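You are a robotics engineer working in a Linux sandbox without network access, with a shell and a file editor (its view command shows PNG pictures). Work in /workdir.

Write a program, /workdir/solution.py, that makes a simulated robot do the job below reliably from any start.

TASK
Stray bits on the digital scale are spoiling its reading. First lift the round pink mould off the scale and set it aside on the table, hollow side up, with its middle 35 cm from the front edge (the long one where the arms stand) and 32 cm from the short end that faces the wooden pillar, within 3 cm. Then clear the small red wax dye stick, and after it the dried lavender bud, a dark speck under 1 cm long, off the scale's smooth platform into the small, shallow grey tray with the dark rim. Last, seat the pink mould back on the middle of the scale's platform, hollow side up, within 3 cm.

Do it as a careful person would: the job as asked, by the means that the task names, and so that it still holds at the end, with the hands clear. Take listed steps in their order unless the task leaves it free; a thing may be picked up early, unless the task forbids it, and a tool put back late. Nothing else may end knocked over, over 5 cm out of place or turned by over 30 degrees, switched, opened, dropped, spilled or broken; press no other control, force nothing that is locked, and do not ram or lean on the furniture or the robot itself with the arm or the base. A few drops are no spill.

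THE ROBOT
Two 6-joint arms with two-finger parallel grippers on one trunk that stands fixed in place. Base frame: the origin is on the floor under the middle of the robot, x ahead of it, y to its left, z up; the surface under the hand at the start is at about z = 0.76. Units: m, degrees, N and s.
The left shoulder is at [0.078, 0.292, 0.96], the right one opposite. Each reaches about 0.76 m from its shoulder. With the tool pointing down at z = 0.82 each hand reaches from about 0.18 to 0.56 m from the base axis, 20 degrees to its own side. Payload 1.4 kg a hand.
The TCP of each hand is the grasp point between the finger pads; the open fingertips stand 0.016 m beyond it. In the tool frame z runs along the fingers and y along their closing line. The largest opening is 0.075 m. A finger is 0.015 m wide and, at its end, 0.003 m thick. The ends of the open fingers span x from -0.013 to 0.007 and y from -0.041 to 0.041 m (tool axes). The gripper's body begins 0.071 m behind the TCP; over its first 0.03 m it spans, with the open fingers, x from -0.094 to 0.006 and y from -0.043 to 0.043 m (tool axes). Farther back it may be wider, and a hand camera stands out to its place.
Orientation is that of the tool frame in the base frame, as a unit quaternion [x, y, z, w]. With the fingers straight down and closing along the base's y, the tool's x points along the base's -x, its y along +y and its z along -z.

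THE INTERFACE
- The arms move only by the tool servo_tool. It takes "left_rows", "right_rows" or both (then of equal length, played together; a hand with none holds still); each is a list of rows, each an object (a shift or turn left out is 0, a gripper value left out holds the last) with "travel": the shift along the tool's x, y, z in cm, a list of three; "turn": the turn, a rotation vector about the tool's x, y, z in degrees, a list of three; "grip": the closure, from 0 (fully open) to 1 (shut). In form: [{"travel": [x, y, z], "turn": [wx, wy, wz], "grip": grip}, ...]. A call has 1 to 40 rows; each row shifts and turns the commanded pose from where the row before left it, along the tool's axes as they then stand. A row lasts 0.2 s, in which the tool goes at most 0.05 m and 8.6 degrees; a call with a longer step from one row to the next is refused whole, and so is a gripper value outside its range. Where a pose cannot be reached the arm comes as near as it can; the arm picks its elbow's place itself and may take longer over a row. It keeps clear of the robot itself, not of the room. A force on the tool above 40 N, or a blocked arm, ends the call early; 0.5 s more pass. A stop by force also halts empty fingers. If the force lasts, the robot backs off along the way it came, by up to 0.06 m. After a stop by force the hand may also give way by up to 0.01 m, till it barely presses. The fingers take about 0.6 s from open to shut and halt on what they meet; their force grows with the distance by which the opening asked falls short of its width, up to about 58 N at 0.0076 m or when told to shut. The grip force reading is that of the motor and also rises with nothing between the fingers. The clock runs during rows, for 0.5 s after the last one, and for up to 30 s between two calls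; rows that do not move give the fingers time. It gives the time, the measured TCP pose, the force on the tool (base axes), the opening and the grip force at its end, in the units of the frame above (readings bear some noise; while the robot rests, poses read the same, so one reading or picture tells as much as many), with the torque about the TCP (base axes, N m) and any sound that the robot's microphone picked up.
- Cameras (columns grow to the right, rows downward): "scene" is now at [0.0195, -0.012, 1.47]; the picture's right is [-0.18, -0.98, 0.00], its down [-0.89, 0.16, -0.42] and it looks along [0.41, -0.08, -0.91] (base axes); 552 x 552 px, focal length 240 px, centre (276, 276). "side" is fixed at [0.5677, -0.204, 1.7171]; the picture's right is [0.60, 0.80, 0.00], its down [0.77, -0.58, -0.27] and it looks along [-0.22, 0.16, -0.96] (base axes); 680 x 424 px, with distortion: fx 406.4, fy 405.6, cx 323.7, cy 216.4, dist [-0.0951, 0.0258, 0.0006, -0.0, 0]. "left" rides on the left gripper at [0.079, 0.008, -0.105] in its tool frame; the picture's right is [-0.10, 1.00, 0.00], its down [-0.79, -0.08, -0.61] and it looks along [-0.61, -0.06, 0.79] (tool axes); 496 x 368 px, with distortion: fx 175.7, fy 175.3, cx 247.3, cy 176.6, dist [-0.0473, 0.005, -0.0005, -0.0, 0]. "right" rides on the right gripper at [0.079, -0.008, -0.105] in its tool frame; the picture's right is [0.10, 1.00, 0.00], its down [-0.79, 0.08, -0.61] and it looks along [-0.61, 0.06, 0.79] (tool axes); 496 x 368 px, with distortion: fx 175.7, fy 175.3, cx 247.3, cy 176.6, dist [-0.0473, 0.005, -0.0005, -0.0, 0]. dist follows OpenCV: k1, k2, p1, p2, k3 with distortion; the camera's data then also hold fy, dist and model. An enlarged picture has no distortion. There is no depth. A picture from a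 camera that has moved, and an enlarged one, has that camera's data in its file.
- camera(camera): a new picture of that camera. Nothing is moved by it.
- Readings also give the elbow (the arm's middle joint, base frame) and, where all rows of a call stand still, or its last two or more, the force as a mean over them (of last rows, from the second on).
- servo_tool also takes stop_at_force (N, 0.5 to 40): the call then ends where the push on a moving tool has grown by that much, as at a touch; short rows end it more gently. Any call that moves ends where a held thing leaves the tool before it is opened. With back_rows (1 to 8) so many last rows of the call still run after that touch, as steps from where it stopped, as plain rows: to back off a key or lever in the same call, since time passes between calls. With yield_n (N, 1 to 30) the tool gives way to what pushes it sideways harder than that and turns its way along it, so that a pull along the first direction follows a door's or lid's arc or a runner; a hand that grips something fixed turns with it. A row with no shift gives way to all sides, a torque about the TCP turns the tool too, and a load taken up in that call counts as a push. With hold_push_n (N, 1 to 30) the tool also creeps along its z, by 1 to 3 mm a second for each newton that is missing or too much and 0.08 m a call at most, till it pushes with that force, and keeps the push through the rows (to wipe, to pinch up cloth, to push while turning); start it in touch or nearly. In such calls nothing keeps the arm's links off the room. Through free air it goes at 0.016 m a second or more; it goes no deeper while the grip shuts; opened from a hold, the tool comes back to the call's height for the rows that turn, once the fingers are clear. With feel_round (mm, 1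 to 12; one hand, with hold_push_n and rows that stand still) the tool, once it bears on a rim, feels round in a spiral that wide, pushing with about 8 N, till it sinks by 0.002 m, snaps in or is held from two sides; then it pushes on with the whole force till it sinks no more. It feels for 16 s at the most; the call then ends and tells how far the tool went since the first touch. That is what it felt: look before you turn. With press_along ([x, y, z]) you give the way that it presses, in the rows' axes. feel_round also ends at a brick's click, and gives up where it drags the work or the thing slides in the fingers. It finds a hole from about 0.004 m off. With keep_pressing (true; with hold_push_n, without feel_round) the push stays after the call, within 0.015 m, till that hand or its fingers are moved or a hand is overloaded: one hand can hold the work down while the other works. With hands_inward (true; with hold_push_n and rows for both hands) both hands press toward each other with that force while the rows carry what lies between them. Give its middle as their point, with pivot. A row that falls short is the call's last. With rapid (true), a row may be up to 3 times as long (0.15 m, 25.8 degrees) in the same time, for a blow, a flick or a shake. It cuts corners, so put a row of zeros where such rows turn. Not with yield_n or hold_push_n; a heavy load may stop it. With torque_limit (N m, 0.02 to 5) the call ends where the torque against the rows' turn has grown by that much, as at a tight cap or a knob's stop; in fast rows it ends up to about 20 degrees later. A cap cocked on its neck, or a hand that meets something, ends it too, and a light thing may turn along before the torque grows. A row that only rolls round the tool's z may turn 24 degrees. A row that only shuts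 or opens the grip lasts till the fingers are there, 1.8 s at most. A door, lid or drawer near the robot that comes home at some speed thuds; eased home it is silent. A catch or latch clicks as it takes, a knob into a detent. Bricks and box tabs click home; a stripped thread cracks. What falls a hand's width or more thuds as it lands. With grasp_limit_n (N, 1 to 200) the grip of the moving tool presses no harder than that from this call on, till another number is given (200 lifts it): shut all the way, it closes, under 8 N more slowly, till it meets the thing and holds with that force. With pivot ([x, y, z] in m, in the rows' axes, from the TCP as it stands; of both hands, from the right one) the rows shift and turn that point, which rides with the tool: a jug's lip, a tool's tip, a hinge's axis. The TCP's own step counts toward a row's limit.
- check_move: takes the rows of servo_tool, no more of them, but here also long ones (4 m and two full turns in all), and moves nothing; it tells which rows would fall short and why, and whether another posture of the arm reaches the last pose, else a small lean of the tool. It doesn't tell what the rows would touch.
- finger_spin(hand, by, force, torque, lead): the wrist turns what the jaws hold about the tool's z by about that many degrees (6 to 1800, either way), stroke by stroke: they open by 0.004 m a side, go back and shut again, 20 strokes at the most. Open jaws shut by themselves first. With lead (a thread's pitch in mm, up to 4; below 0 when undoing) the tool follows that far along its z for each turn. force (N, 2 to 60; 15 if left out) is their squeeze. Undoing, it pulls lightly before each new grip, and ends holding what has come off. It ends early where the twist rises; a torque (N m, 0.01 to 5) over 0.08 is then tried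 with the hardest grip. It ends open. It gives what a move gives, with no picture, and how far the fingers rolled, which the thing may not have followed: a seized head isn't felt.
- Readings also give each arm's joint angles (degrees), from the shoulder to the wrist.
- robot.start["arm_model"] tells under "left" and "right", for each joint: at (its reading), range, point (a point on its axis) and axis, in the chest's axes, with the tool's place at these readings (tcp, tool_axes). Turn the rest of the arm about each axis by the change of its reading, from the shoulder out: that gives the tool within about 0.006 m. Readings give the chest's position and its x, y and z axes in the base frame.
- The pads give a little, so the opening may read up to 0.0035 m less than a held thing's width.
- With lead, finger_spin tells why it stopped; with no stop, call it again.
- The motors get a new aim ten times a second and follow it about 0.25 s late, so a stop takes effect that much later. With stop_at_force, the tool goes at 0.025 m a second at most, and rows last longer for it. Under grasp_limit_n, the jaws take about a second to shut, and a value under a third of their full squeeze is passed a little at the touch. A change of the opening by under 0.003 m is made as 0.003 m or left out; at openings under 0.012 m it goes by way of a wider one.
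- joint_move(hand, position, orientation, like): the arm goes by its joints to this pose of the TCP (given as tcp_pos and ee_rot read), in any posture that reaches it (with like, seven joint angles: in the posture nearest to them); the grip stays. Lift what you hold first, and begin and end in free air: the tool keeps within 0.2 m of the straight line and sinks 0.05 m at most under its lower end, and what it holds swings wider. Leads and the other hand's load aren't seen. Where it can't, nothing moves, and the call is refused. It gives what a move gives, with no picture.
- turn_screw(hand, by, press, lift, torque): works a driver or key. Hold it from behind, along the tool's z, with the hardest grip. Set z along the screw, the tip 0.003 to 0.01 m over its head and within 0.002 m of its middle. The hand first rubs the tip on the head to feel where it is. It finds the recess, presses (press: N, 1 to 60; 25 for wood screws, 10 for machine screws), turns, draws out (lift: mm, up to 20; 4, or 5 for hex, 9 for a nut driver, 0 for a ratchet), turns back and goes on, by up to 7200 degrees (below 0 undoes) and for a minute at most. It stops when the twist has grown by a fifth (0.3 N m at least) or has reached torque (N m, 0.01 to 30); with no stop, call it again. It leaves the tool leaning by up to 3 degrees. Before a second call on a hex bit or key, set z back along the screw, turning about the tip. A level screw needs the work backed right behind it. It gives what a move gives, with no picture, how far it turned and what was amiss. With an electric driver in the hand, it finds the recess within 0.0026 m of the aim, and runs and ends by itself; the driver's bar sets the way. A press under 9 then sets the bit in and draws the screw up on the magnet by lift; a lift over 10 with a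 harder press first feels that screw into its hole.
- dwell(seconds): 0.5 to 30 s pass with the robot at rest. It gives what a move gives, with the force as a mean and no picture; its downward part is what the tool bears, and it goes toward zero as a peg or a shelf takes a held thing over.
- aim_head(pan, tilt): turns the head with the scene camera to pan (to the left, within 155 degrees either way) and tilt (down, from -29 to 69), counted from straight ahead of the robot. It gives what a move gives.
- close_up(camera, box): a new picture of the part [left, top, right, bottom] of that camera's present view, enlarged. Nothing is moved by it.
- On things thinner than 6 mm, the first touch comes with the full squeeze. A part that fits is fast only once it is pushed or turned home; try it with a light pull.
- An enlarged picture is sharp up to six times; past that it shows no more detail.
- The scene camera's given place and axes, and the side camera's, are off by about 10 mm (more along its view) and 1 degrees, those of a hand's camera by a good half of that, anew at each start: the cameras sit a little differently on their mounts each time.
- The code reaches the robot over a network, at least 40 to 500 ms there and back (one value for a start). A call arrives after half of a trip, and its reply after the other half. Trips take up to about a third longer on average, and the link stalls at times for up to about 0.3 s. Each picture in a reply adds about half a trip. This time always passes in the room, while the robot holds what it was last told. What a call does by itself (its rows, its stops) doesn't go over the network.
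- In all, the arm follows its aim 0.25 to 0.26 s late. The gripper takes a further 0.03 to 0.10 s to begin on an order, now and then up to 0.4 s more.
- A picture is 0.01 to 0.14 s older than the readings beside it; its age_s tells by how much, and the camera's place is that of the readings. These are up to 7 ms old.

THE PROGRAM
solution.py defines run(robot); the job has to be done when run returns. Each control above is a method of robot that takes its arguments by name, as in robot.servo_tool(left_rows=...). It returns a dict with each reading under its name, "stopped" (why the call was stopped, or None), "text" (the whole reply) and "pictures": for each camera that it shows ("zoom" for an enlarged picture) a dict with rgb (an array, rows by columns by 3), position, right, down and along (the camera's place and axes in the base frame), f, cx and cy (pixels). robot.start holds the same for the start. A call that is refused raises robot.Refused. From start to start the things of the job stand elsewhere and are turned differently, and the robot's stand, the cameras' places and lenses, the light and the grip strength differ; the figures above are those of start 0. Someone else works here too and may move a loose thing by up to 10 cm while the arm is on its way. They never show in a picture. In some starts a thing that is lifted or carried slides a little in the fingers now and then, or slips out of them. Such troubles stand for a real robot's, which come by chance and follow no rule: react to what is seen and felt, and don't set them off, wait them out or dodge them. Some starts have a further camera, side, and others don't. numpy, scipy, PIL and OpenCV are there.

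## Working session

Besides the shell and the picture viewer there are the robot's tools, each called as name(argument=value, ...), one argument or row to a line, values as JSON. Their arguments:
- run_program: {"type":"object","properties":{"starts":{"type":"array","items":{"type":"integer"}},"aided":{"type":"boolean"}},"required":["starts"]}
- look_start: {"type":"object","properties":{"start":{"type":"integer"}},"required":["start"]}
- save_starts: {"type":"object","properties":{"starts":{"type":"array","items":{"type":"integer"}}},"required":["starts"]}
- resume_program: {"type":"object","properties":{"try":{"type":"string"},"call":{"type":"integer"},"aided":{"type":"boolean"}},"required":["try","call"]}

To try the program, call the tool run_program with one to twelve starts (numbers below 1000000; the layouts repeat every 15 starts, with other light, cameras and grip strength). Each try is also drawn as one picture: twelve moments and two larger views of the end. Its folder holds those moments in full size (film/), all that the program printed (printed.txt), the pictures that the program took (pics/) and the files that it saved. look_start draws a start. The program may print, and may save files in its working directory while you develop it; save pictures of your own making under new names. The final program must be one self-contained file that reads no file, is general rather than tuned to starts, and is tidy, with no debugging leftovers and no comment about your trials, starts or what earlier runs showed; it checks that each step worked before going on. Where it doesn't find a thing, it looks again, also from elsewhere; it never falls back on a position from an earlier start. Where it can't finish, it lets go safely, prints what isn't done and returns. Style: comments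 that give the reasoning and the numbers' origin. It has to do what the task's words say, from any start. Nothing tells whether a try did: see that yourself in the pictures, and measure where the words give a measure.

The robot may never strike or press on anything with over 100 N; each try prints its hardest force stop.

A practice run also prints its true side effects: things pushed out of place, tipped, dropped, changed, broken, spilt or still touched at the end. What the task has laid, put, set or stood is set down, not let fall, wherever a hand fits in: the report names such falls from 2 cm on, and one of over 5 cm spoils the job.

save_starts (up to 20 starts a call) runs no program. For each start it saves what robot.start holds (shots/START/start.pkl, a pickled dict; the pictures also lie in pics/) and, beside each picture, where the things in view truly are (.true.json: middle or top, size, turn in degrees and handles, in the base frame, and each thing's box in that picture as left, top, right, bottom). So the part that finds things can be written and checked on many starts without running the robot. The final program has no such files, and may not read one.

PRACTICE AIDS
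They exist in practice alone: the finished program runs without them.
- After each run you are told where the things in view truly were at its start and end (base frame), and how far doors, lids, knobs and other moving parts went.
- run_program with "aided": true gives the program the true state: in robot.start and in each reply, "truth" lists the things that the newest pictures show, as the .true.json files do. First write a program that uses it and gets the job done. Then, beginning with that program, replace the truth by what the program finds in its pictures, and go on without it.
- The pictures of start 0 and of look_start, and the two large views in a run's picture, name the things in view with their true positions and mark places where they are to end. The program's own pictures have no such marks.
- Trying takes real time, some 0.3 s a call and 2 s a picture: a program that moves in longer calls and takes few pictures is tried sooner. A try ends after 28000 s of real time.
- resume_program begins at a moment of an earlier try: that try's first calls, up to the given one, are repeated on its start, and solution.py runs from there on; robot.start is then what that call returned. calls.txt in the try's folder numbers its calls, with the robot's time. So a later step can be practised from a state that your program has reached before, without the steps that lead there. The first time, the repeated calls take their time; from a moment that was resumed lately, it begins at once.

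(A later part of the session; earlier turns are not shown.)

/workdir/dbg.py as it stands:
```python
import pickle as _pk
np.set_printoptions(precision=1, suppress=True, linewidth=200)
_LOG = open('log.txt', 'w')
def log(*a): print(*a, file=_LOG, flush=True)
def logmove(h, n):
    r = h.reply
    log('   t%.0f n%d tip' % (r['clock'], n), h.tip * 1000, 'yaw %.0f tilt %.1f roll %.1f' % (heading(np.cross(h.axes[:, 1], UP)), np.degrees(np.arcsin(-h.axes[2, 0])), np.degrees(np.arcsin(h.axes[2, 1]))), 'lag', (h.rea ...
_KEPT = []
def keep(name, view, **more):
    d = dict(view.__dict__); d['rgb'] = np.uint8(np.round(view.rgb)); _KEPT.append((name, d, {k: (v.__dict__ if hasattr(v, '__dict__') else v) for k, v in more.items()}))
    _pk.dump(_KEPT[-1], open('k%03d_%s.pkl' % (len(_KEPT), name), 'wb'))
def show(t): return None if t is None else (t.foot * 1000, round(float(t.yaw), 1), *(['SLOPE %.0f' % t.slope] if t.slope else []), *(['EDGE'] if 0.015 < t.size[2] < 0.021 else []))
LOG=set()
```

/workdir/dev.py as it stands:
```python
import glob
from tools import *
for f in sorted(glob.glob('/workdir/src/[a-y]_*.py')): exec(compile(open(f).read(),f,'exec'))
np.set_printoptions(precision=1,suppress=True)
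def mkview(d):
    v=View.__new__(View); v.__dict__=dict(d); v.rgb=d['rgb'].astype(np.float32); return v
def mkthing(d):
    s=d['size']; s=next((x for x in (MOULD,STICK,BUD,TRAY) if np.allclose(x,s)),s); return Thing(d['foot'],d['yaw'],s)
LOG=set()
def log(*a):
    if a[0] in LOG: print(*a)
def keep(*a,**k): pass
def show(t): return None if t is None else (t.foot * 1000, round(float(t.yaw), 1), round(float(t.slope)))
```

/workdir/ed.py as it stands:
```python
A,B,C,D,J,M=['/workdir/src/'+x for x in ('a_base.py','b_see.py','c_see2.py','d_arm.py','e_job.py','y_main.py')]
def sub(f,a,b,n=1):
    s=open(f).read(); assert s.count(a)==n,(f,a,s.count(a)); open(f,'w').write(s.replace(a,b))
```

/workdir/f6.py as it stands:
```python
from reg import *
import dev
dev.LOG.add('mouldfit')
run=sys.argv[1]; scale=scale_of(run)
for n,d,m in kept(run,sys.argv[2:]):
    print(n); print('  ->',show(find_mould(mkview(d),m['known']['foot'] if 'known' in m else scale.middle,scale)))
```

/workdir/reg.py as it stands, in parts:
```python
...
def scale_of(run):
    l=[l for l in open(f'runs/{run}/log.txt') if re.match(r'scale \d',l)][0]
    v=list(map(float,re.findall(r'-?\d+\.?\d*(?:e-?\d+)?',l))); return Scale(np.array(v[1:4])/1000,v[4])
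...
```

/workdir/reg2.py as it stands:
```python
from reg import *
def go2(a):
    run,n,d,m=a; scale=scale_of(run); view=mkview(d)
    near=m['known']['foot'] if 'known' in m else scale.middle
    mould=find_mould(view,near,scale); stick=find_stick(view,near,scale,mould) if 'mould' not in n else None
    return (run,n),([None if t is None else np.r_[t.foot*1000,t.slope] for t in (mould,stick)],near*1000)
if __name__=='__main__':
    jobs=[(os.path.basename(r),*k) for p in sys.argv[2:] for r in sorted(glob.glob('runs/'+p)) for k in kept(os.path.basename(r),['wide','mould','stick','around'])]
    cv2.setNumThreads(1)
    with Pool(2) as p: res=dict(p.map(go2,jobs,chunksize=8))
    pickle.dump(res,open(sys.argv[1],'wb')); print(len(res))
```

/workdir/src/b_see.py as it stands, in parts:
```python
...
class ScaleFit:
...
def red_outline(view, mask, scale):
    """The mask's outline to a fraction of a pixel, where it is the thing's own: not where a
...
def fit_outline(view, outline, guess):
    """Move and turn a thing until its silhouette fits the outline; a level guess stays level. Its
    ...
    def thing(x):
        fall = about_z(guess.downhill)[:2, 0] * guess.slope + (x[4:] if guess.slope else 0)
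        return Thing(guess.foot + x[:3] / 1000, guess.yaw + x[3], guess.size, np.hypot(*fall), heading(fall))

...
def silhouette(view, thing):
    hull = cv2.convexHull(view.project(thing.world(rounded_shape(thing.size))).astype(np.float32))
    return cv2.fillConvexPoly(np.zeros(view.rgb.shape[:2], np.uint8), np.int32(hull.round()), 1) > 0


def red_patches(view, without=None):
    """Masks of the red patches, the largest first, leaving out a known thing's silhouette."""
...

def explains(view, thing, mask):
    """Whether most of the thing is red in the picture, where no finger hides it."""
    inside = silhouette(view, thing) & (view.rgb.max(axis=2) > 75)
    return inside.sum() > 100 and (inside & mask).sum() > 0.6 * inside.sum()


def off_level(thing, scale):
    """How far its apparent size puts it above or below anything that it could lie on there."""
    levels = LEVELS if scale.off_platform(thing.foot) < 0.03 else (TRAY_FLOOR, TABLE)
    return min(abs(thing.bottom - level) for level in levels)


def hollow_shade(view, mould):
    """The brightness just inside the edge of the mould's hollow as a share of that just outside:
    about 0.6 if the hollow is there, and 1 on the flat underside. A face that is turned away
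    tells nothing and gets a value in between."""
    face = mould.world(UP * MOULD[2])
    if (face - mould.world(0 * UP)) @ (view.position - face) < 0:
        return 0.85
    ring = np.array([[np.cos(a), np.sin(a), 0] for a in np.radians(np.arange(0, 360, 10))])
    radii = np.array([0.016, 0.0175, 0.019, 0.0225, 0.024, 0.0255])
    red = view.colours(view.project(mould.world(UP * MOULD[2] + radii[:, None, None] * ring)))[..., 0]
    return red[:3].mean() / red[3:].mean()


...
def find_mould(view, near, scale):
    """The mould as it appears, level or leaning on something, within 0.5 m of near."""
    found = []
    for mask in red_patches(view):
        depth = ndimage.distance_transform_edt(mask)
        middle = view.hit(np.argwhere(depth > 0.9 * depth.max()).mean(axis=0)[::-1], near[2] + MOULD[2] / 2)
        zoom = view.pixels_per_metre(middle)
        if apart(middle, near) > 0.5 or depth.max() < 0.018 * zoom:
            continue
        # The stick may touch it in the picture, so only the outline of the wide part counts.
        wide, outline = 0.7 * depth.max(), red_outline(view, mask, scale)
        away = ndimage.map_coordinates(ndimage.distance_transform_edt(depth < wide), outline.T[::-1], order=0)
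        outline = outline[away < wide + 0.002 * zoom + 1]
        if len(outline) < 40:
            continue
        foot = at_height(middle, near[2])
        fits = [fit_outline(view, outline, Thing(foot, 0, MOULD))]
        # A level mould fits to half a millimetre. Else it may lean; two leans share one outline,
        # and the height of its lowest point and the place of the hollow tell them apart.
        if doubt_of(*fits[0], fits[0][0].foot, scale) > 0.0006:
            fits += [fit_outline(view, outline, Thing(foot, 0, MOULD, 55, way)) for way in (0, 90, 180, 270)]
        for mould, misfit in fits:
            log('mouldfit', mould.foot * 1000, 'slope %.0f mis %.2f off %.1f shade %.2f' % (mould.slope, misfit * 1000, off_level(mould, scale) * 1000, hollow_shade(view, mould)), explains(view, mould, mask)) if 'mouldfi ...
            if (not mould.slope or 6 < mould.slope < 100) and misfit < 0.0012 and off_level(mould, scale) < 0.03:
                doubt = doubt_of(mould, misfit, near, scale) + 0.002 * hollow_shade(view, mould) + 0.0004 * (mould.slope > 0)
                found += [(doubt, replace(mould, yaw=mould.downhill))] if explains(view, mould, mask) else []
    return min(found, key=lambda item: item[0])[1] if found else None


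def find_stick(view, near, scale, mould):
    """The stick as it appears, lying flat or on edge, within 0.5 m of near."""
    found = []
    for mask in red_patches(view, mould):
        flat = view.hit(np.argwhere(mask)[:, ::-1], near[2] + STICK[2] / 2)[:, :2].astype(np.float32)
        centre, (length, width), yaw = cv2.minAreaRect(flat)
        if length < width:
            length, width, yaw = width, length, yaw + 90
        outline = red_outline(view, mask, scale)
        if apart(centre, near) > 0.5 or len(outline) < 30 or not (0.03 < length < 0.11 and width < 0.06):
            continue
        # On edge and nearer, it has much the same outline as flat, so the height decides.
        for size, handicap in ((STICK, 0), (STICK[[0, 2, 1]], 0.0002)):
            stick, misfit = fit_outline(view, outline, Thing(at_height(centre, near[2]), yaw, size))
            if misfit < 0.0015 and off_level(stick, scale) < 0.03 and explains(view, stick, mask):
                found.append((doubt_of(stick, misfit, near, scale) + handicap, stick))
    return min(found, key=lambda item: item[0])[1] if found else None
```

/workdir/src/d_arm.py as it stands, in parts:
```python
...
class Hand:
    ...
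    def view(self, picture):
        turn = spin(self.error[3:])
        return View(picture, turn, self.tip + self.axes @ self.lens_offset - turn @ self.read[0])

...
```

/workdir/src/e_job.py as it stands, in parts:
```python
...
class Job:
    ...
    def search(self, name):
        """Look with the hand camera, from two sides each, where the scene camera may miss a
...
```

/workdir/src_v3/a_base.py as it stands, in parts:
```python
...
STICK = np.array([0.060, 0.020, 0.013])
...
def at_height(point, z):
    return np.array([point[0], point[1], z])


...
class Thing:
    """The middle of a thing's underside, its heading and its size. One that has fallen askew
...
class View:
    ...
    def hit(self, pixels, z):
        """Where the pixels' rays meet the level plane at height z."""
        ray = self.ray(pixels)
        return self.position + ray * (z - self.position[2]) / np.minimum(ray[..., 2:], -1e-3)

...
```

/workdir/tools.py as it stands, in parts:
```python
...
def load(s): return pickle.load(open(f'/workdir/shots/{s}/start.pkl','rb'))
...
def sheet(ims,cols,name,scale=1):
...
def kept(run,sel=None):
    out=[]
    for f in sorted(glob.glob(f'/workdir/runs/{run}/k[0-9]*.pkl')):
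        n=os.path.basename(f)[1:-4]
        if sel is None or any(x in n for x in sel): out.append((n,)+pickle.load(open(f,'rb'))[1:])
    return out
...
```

```bash
cd /workdir && grep SURVEY runs/014_start29/log.txt | cut -c1-260; grep SURVEY runs/014_start20/log.txt | head -5 | cut -c1-260; cat > f7.py <<'E'
from reg import *
ims=[]
for run,sel in (('014_start29','019_wide'),('014_start20','026_wide'),('018_start9','033_stick'),('018_start3','031_stick')):
    scale=scale_of(run); n,d,m=kept(run,[sel])[0]; view=mkview(d); near=m['known']['foot'] if 'known' in m else scale.middle
    mould=find_mould(view,near,scale); print(run,n,show(mould)); im=d['rgb'].copy()
    for mask in red_patches(view,mould):
        flat = view.hit(np.argwhere(mask)[:, ::-1], near[2] + STICK[2] / 2)[:, :2].astype(np.float32)
        centre, (length, width), yaw = cv2.minAreaRect(flat)
        if length < width: length, width, yaw = width, length, yaw + 90
        o=red_outline(view,mask,scale); print('  ',np.array(centre)*1000,length,width,len(o))
        for p in o: im[int(p[1]),int(p[0])]=(0,255,0)
        if len(o)>20:
          for size in (STICK,STICK[[0,2,1]]):
            st,mis=fit_outline(view,o,Thing(at_height(centre,near[2]),yaw,size)); print('      ',show(st),mis*1000,off_level(st,scale),explains(view,st,mask))
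    ims.append(im)
sheet(ims,2,'v/a.png',1)
E
python f7.py
```

```text
SURVEY {'tray': (array([ 369. , -219.2,  760. ]), -31.2), 'mould': (array([388.5, 104.4, 801. ]), -0.6), 'stick': (array([415.1,   9.6, 801. ]), 0.7), 'bud': (array([348.5,  13.3, 801. ]), 90.8)} marks 0
SURVEY {'tray': (array([ 368.9, -219.2,  760. ]), -31.2), 'mould': (array([ 520.3, -123.6,  760. ]), 2.2), 'stick': (array([415.1,   9.6, 801. ]), 0.7), 'bud': (array([348.4,  13.3, 801. ]), 90.9)} marks 0
SURVEY {'tray': (array([ 366.8, -223.8,  760. ]), -30.9), 'mould': (array([ 520.3, -123.6,  760. ]), 16.0), 'stick': (array([ 379.7, -226.1,  763. ]), 150.5), 'bud': (array([348.5,  13.6, 801. ]), 89.5)} marks 0
SURVEY {'tray': (array([ 364.5, -226.5,  760. ]), -30.8), 'mould': (array([ 520.3, -123.6,  760. ]), 10.9), 'stick': (array([ 380.7, -222. ,  763. ]), 158.4), 'bud': (array([ 379.6, -254.1,  763. ]), 153.6)} marks 0
SURVEY {'tray': (array([ 364.5, -226.4,  760. ]), -30.7), 'mould': (array([392.4,  62.8, 801. ]), -0.7), 'stick': (array([ 380.5, -221.9,  763. ]), 158.5), 'bud': (array([ 379.6, -254.1,  763. ]), 153.4)} marks 0
SURVEY {'tray': (array([ 300.9, -234. ,  760. ]), -9.2), 'mould': (array([390.5, 101.8, 801. ]), 0.4), 'stick': (array([417.3,   7. , 801. ]), 0.7), 'bud': (array([350.6,  10.8, 801. ]), 88.4)} marks 0
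SURVEY {'tray': (array([ 300.9, -234.1,  760. ]), -9.2), 'mould': (array([ 524.3, -124.6,  760. ]), 16.1), 'stick': (array([417.3,   7. , 801. ]), 0.7), 'bud': (array([350.7,  10.8, 801. ]), 90.5)} marks 0
SURVEY {'tray': (array([ 300.1, -238.1,  760. ]), -9.0), 'mould': (array([ 524.3, -124.6,  760. ]), 11.1), 'stick': (array([ 309.1, -232.6,  763. ]), 171.3), 'bud': (array([350.7,  11.1, 801. ]), 89.5)} marks 0
SURVEY {'tray': (array([ 296.6, -236.1,  760. ]), -9.0), 'mould': (array([ 524.3, -124.6,  760. ]), 16.0), 'stick': (array([ 308.7, -231.1,  763. ]), 170.8), 'bud': (array([ 262.6, -239.8,  763. ]), 94.6)} marks 0
SURVEY {'tray': (array([ 296.6, -236.1,  760. ]), -9.1), 'stick': (array([ 308.9, -231.1,  763. ]), 170.8), 'bud': (array([ 262.6, -239.9,  763. ]), 93.7)} marks 0
014_start29 019_wide (array([ 519.3, -123.4,  761.4]), 0.0, 0)
   [ 358.4 -214.3] 0.061759527772665024 0.01869894750416279 94
       (array([ 359.9, -215.1,  801.5]), 150.5, 0) 0.22537128718065336 0.038473599390875246 True
       (array([ 251. , -154.9, 1031.2]), 150.4, 0) 0.14763907428996012 0.2681909336373195 False
014_start20 026_wide (array([ 520.6, -123.9,  765.1]), 0.0, 0)
   [ 291.3 -219. ] 0.05898542329668999 0.02001354843378067 109
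       (array([ 294.3, -220.2,  799.3]), 170.8, 0) 0.19701365214545852 0.03633762095269777 True
       (array([ 234.7, -170.4,  967.4]), 171.0, 0) 0.27412725741368815 0.20435340096876364 True
018_start9 033_stick (array([ 571.8, -148.1,  750.3]), 0.0, 0)
   [ 456.9 -304.5] 0.06180398538708687 0.006219032220542431 4
   [ 435.7 -287.4] 0.02816453017294407 0.009399045258760452 46
       (array([ 450.5, -297.4,  767.8]), -9.1, 0) 0.07640697146488071 0.004833209500634372 False
       (array([ 505.6, -288.8,  691.8]), -9.4, 0) 0.10462083052376393 0.06824337388504076 True
018_start3 031_stick (array([477. , -67.8, 754.4]), 0.0, 0)
   [ 451.2 -164.5] 0.02785104140639305 0.009961184114217758 40
       (array([ 436.8, -153.9,  762.8]), 120.6, 0) 0.40289119574086923 0.0002029858373061577 False
       (array([ 487.4, -216.4,  696.8]), 117.5, 0) 0.12375467472831855 0.0631895130956478 True
   [ 451.7 -194.9] 0.05379500612616539 0.0058829947374761105 4
```

View /workdir/v/a.png

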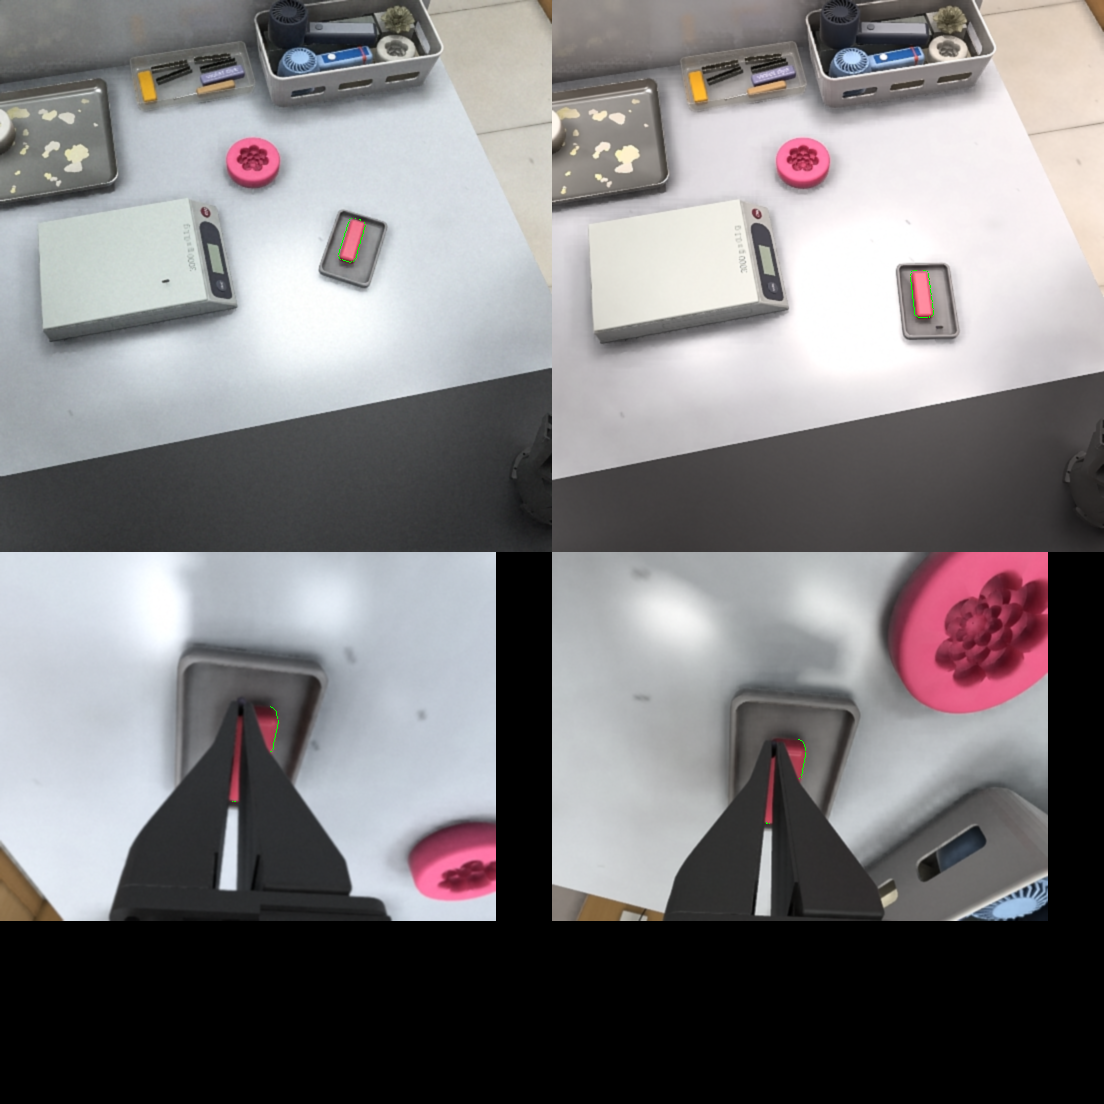

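```bash
cd /workdir && python - <<'E'
from ed import *
s=open(B).read()
a=s.index('def explains('); b=s.index('def off_level('); c=s.index('def hollow_shade(')
s=s[:a]+s[b:c]+'''def explains(view, thing, mask, scale):
    """Whether most of the thing is red in the picture, where no finger hides it, and its size
    fits its distance to a tenth; the camera's own height may be 15 mm off."""
    inside = silhouette(view, thing) & (view.rgb.max(axis=2) > 75)
    return (inside.sum() > 100 and (inside & mask).sum() > 0.6 * inside.sum()
            and off_level(thing, scale) < 0.015 + 0.1 * np.linalg.norm(thing.foot - view.position))


'''+s[c:]
open(B,'w').write(s)
sub(B,'explains(view, mould, mask)) if','explains(view, mould, mask, scale)) if')
sub(B,'''misfit < 0.0012 and off_level(mould, scale) < 0.03:''','''misfit < 0.0012 and explains(view, mould, mask, scale):''')
sub(B,'''                found += [(doubt, replace(mould, yaw=mould.downhill))] if explains(view, mould, mask) else []
''','''                found.append((doubt, replace(mould, yaw=mould.downhill)))
''')
sub(B,'off_level(stick, scale) < 0.03 and explains(view, stick, mask):','explains(view, stick, mask, scale):')
E
cat > rep.py <<'E'
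import pickle,numpy as np,sys
np.set_printoptions(precision=0,suppress=True)
r=pickle.load(open(sys.argv[1],'rb')); old=pickle.load(open(sys.argv[2],'rb')) if len(sys.argv)>2 else {}
for (run,n),((m,s),near) in r.items():
    bad=[]
    if (run,n) in old:
        for x,y in zip((m,s),old[(run,n)][0]):
            if (x is None)!=(y is None) or x is not None and np.abs(x-y).max()>1: bad.append(('was',y))
    else:
        if 'mould' in n and (m is None or np.linalg.norm((m[:3]-near)[:2])>20): bad.append('M')
        if 'stick' in n and (s is None or np.linalg.norm((s[:3]-near)[:2])>20): bad.append('S')
        if 'wide' in n and (s is None or m is None): bad.append('W')
        if m is not None and m[3]>0: bad.append('L')
    if bad: print(run,n,bad,m,s,near)
E
python reg2.py reg_b.pkl '011*' '012*' '013*' '014*' '018_start[039]' '020*' ; python rep.py reg_b.pkl reg_a.pkl | cut -c1-170
```

```text
667
013_start10 012_wide ['L'] [421.  40. 811.  11.] [450.   1. 747.   0.] [392.  71. 801.]
013_start10 015_mould ['L'] [419.  35. 808.  81.] None [418.  40. 801.]
013_start10 016_wide ['L'] [421.  40. 812.  11.] [450.   1. 748.   0.] [392.  71. 801.]
013_start10 023_mould ['L'] [423.  41. 808.  12.] None [420.  44. 801.]
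013_start10 024_wide ['L'] [421.  40. 812.  11.] [450.   1. 748.   0.] [392.  71. 801.]
013_start10 028_mould ['M'] None None [425.  36. 801.]
013_start10 029_wide ['L'] [421.  40. 812.  11.] [450.   1. 747.   0.] [392.  71. 801.]
013_start10 033_mould ['M'] None None [425.  38. 801.]
013_start10 034_wide ['L'] [421.  40. 812.  11.] [449.   1. 748.   0.] [392.  71. 801.]
013_start10 038_mould ['M'] None None [425.  37. 801.]
013_start10 039_wide ['L'] [422.  40. 811.  11.] [449.   1. 749.   0.] [392.  71. 801.]
013_start10 043_mould ['M'] None None [425.  38. 801.]
013_start10 044_wide ['L'] [422.  40. 811.  11.] [450.   1. 747.   0.] [392.  71. 801.]
013_start10 048_mould ['M'] None None [425.  38. 801.]
013_start10 049_wide ['L'] [421.  40. 811.  11.] [450.   1. 747.   0.] [392.  71. 801.]
013_start11 012_wide ['L'] [458. -46. 785.  39.] [426.  21. 794.   0.] [395.  77. 801.]
013_start11 021_mould ['L'] [460. -43. 781.  39.] None [469. -37. 760.]
013_start11 022_wide ['L'] [458. -46. 785.  40.] [425.  21. 794.   0.] [395.  77. 801.]
013_start11 025_mould ['L'] [462. -46. 781.  39.] None [458. -34. 760.]
013_start11 026_wide ['L'] [458. -46. 785.  40.] [425.  21. 795.   0.] [395.  77. 801.]
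013_start11 029_mould ['L'] [462. -46. 781.  40.] None [458. -37. 760.]
013_start11 030_mould ['L'] [461. -44. 779.  42.] None [454. -36. 760.]
013_start11 031_mould ['L'] [459. -44. 781.  39.] None [451. -31. 760.]
013_start11 032_mould ['L'] [460. -44. 779.  42.] None [452. -34. 760.]
013_start11 033_wide ['L'] [455. -47. 783.  39.] [426.  21. 794.   0.] [395.  77. 801.]
013_start11 036_mould ['L'] [459. -46. 781.  40.] None [455. -39. 760.]
013_start11 037_mould ['L'] [457. -44. 781.  40.] None [450. -36. 760.]
013_start11 038_mould ['L'] [457. -43. 779.  42.] None [450. -35. 760.]
013_start11 039_wide ['L'] [452. -46. 784.  40.] [426.  21. 794.   0.] [395.  77. 801.]
013_start11 042_mould ['L'] [456. -46. 781.  40.] None [452. -39. 760.]
013_start11 043_mould ['L'] [454. -43. 779.  42.] None [447. -36. 760.]
013_start11 044_wide ['L'] [451. -46. 784.  39.] [426.  21. 794.   0.] [395.  77. 801.]
013_start11 047_mould ['L'] [455. -46. 781.  40.] None [451. -38. 760.]
013_start11 048_wide ['L'] [451. -46. 784.  39.] [425.  21. 794.   0.] [395.  77. 801.]
013_start11 051_mould ['L'] [455. -46. 781.  40.] None [450. -39. 760.]
013_start11 052_mould ['L'] [453. -45. 781.  40.] None [446. -36. 760.]
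013_start11 053_mould ['L'] [453. -43. 779.  42.] None [446. -34. 760.]
013_start11 054_wide ['L'] [450. -46. 783.  39.] [425.  21. 794.   0.] [395.  77. 801.]
013_start13 012_wide ['L'] [430. -20. 808.  22.] [398.  14. 815.   0.] [378.  71. 801.]
013_start13 022_mould ['L'] [433. -17. 802.  26.] None [438. -24. 801.]
013_start13 023_wide ['L'] [430. -20. 809.  22.] [398.  14. 815.   0.] [378.  71. 801.]
013_start13 026_mould ['L'] [434. -20. 803.  25.] None [429. -16. 801.]
013_start13 027_wide ['L'] [430. -20. 808.  22.] [398.  14. 816.   0.] [378.  71. 801.]
013_start13 037_mould ['L'] [433. -17. 802.  26.] None [437. -24. 801.]
013_start13 038_wide ['L'] [430. -20. 808.  22.] [398.  14. 815.   0.] [378.  71. 801.]
013_start13 041_mould ['L'] [434. -20. 803.  25.] None [431. -18. 801.]
013_start13 042_wide ['L'] [430. -20. 809.  22.] [398.  14. 815.   0.] [378.  71. 801.]
013_start13 052_mould ['L'] [433. -17. 802.  26.] None [438. -24. 801.]
013_start13 053_wide ['L'] [430. -20. 808.  22.] [397.  14. 816.   0.] [378.  71. 801.]
013_start13 056_mould ['L'] [435. -20. 803.  25.] None [430. -18. 801.]
013_start13 057_wide ['L'] [430. -20. 808.  22.] [397.  14. 816.   0.] [378.  71. 801.]
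013_start13 067_mould ['L'] [433. -17. 802.  26.] None [437. -25. 801.]
013_start13 068_wide ['L'] [430. -20. 808.  22.] [398.  14. 815.   0.] [378.  71. 801.]
013_start14 012_wide ['W'] [559. -67. 765.   0.] None [404.  65. 801.]
013_start6 012_wide ['W'] None None [349. 131. 801.]
014_start20 026_wide [('was', None)] [ 521. -124.  765.    0.] [ 294. -220.  799.    0.] [390.  62. 801.]
014_start20 033_wide [('was', None)] [469. -51. 789.  43.] [ 294. -220.  800.    0.] [390.  62. 801.]
014_start20 038_wide [('was', None)] [469. -51. 788.  43.] [ 295. -221.  797.    0.] [390.  62. 801.]
014_start20 043_wide [('was', None)] [469. -51. 788.  43.] [ 295. -221.  798.    0.] [390.  62. 801.]
014_start20 048_wide [('was', None)] [469. -51. 789.  43.] [ 295. -221.  796.    0.] [390.  62. 801.]
014_start20 053_wide [('was', None)] [469. -51. 788.  43.] [ 295. -221.  798.    0.] [390.  62. 801.]
014_start20 058_wide [('was', None)] [469. -51. 789.  43.] [ 295. -221.  798.    0.] [390.  62. 801.]
014_start20 063_wide [('was', None)] [469. -51. 789.  43.] [ 294. -220.  800.    0.] [390.  62. 801.]
014_start20 068_wide [('was', None)] [469. -51. 789.  43.] [ 294. -220.  800.    0.] [390.  62. 801.]
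014_start29 019_wide [('was', None)] [ 519. -123.  761.    0.] [ 360. -215.  801.    0.] [388.  65. 801.]
014_start29 026_wide [('was', None)] [ 519. -123.  761.    0.] [ 361. -211.  801.    0.] [388.  65. 801.]
014_start29 033_wide [('was', None)] [392.  63. 801.   0.] [ 362. -212.  799.    0.] [388.  65. 801.]
```

```bash
cd /workdir && python -c "
from tools import *
ims=[]
for r,sel in (('013_start14','012_wide'),('013_start6','012_wide'),('013_start10','012_wide'),('013_start13','012_wide'),('013_start10','015_mould'),('013_start10','028_mould')):
    n,d,m=kept(r,[sel])[0]; i=d['rgb'].copy()
    if i.shape[0]>400: i=cv2.resize(i[60:430,:],(496,332),interpolation=cv2.INTER_AREA)
    cv2.putText(i,r[4:]+' '+n,(4,18),0,0.65,(255,255,0),2); ims.append(i)
sheet(ims,3,'v/a.png',0.9)"; python f6.py 013_start6 012_wide | cut -c1-130; python f6.py 013_start10 015_mould 028_mould | cut -c1-130
```

```text
012_wide
  -> None
015_mould
mouldfit [422.8  38.8 804.5] slope 0 mis 2.03 off 3.5 shade 0.68 True
mouldfit [409.   24.8 816.2] slope 92 mis 3.25 off 10.7 shade 0.85 True
mouldfit [418.9  34.7 808.5] slope 81 mis 1.18 off 17.3 shade 0.85 True
mouldfit [413.3  27.2 813.2] slope 86 mis 2.13 off 12.6 shade 1.05 True
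mouldfit [405.7  19.6 819.2] slope 63 mis 2.72 off 5.7 shade 0.99 True
  -> (array([418.9,  34.7, 808.5]), 56.2, 81)
028_mould
mouldfit [423.3  42.9 802. ] slope 0 mis 1.43 off 1.0 shade 0.67 True
mouldfit [415.1  27.  813.4] slope 10 mis 2.40 off 7.1 shade 0.87 True
mouldfit [417.9  35.3 808.3] slope 82 mis 1.50 off 17.4 shade 0.85 True
mouldfit [413.   28.6 812.2] slope 85 mis 1.85 off 13.6 shade 1.08 True
mouldfit [415.1  27.1 813.2] slope 10 mis 2.42 off 6.8 shade 0.88 True
  -> None
```

View /workdir/v/a.png

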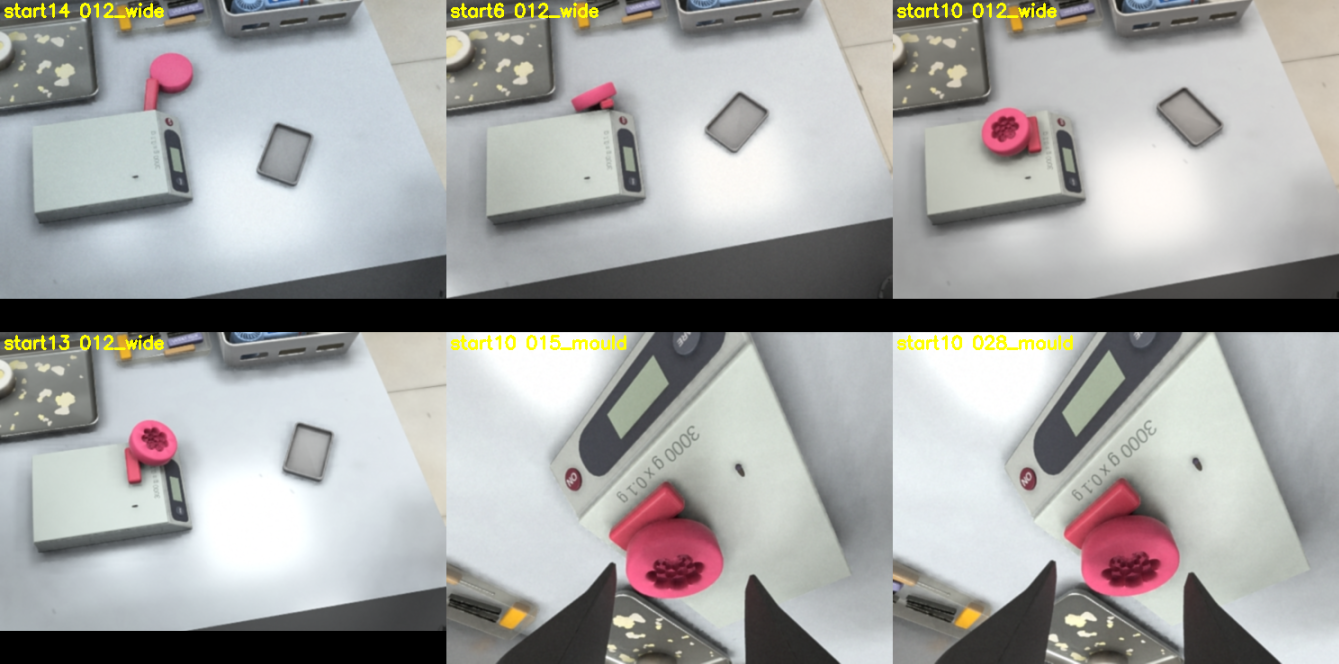

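```bash
cd /workdir && python f6.py 019_start0 mould | cut -c1-130 | head -30; python - <<'E'
import sys; sys.path.insert(0,'/workdir')
from dev import *
import re
for r in sorted(glob.glob('runs/0[12]*')):
    try: L=open(r+'/log.txt').read().splitlines()
    except: continue
    for l in L:
        m=re.search(r'(inspect|neighbour) (\w+) \(array\(\[(.*?)\]\).*?was \(array\(\[(.*?)\]\)',l)
        if m:
            a,b=[np.array(list(map(float,m.group(i).split(',')))) for i in (3,4)]
            if 18<np.linalg.norm((a-b)[:2])<120 and 'SLOPE' not in l and not r[5:8] in ('013','015','016'): print(r[5:],m.group(1),m.group(2),(a-b)[:2])
E
```

```text
006_mould
mouldfit [410.  169.7 803.5] slope 0 mis 0.32 off 2.5 shade 0.57 True
  -> (array([410. , 169.7, 803.5]), 0.0, 0)
008_mould
mouldfit [409.8 169.9 800.8] slope 0 mis 0.23 off 0.2 shade 0.56 True
  -> (array([409.8, 169.9, 800.8]), 0.0, 0)
010_mould
mouldfit [411.2 168.4 802. ] slope 0 mis 0.27 off 1.0 shade 0.56 True
  -> (array([411.2, 168.4, 802. ]), 0.0, 0)
012_mould
mouldfit [411.5 167.8 800.8] slope 0 mis 0.23 off 0.2 shade 0.57 True
  -> (array([411.5, 167.8, 800.8]), 0.0, 0)
014_mould
mouldfit [412.6 170.9 800.1] slope 0 mis 0.10 off 0.9 shade 0.59 True
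  -> (array([412.6, 170.9, 800.1]), 0.0, 0)
012_start3 inspect stick [-19.9  -9.5]
012_start9 inspect stick [-53.4 -43. ]
014_start19 inspect bud [70.9 22.3]
014_start25 inspect mould [-34.7   6.9]
018_start9 inspect mould [ 50.4 -22. ]
019_start0 neighbour stick [ 2.5 32. ]
020_start0 neighbour stick [-9.5 41. ]
020_start8 neighbour stick [-21.   25.7]
```

```bash
cd /workdir && ls && wc -l src/*.py && cat build.py && cat drop.py && cat lg.sh && cat sm.py
```

```text
MS.pkl
V.pkl
build.py
dbg.py
dev.py
drop.py
ed.py
env1.py
env2.py
env3.py
f1.py
f2.pkl
f2.py
f3.py
f4.py
f5.py
f6.py
f7.py
items.pkl
kin.py
lg.sh
lib0.py
pics
r1.py
r2.py
r3.py
reg.py
reg2.py
reg_a.pkl
reg_b.pkl
rep.py
runs
shots
sm.py
solution.py
src
src_v1
src_v2
src_v3
start0
t1.py
t2.py
t3.py
t4.py
t5.py
t6.py
t7.py
tools.py
u1.py
u2.py
u3.py
u3b.py
u4.py
u5.py
u6.py
u7.py
u8.py
u9.py
v
w1.py
w2.py
w3.py
x1.py
x2.py
  207 src/a_base.py
  310 src/b_see.py
  176 src/c_see2.py
  327 src/d_arm.py
  677 src/e_job.py
   25 src/y_main.py
 1722 total
import glob,sys,re
mode=sys.argv[1]; extra=sys.argv[2:] 
files=sorted(glob.glob('/workdir/src/[a-y]_*.py'))
s=''.join(open(f).read() for f in files)
if mode=='final': s=''.join(l for l in s.splitlines(True) if '#DBG' not in l).rstrip('\n')+'\n'
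else: s+=open('/workdir/dbg.py').read()
for e in extra: s+=open(e).read() if e.endswith('.py') else '\n'+e+'\n'
compile(s,'solution.py','exec'); open('/workdir/solution.py','w').write(s); print(len(s.splitlines()),'lines')

# ---- practice harness: open the fingers in mid-carry
import os
_rng = np.random.default_rng(int.from_bytes(os.urandom(4), 'little'))
DROPS = {}
_travel = Job.travel
def _travel2(self, stance):
    name = self.holding
    todo = DROPS.get(name)
    if todo and apart(self.hand.tip, stance.tip) > 0.08:
        what = todo.pop(0)
        if what is not None:
            hand = self.hand
            def go2(poses, pace):
                del hand.go
                poses = list(poses)
                mids = np.array([tip + axes @ self.load.mean(axis=0) for tip, axes in poses])
                if what[0] == 'edge':
                    d = _rng.uniform(*what[1:]) / 1000; k = int(np.argmin(np.abs(self.scale.off_platform(mids) - d)))
                elif what[0] == 'tray':
                    d = _rng.uniform(*what[1:]) / 1000; k = int(np.argmin(np.abs(self.things['tray'].outside(mids) - d)))
                else:
                    k = int(_rng.uniform(*what) * len(poses))
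                rows = []
                for i, pose in enumerate(poses[:k + 3]):
                    following = hand.as_read(*pose)[0]
                    new = rows_between(hand.aim, following, pace); hand.aim = following
                    if i == k: new[-1]['grip'] = float(max(0, 1 - (hand.gap + 0.014) / FULL_GAP))
                    rows += new
                log('DROP    ', name, 'at', (mids[k] - self.scale.middle) * 1000, 'off %.0f' % (1000 * self.scale.off_platform(mids[k])))
                hand.play(rows); hand.aim = hand.read
                self.holding = None
                raise Trouble('dropped on purpose')
            hand.go = go2
    return _travel(self, stance)
Job.travel = _travel2
#!/bin/bash
# condensed log
grep -v '^   t[0-9]' runs/$1*/log.txt | grep -v 'learn\|travel\|scale fit' | sed 's/array//g; s/  */ /g; s/(\[ */[/g; s/\])/]/g' | cut -c1-${2:-230}
import sys,glob,re
for r in sorted(glob.glob('/workdir/runs/%s*'%sys.argv[1]),key=lambda r:int(r.split('start')[-1])):
    L=open(r+'/log.txt').read().splitlines(); out=[]
    for i,l in enumerate(L):
        if l.startswith('SPOT'): out.append('spot'+re.sub(r' +',' ',l[15:]))
        if l.startswith('=='): out.append('|'+l[3:18])
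        if l.startswith(('TROUBLE','GIVEUP','DROP')): out.append('!!'+l[8:90]+'@%d'%(i+1))
    print(r.split('/')[-1],' '.join(out))
```

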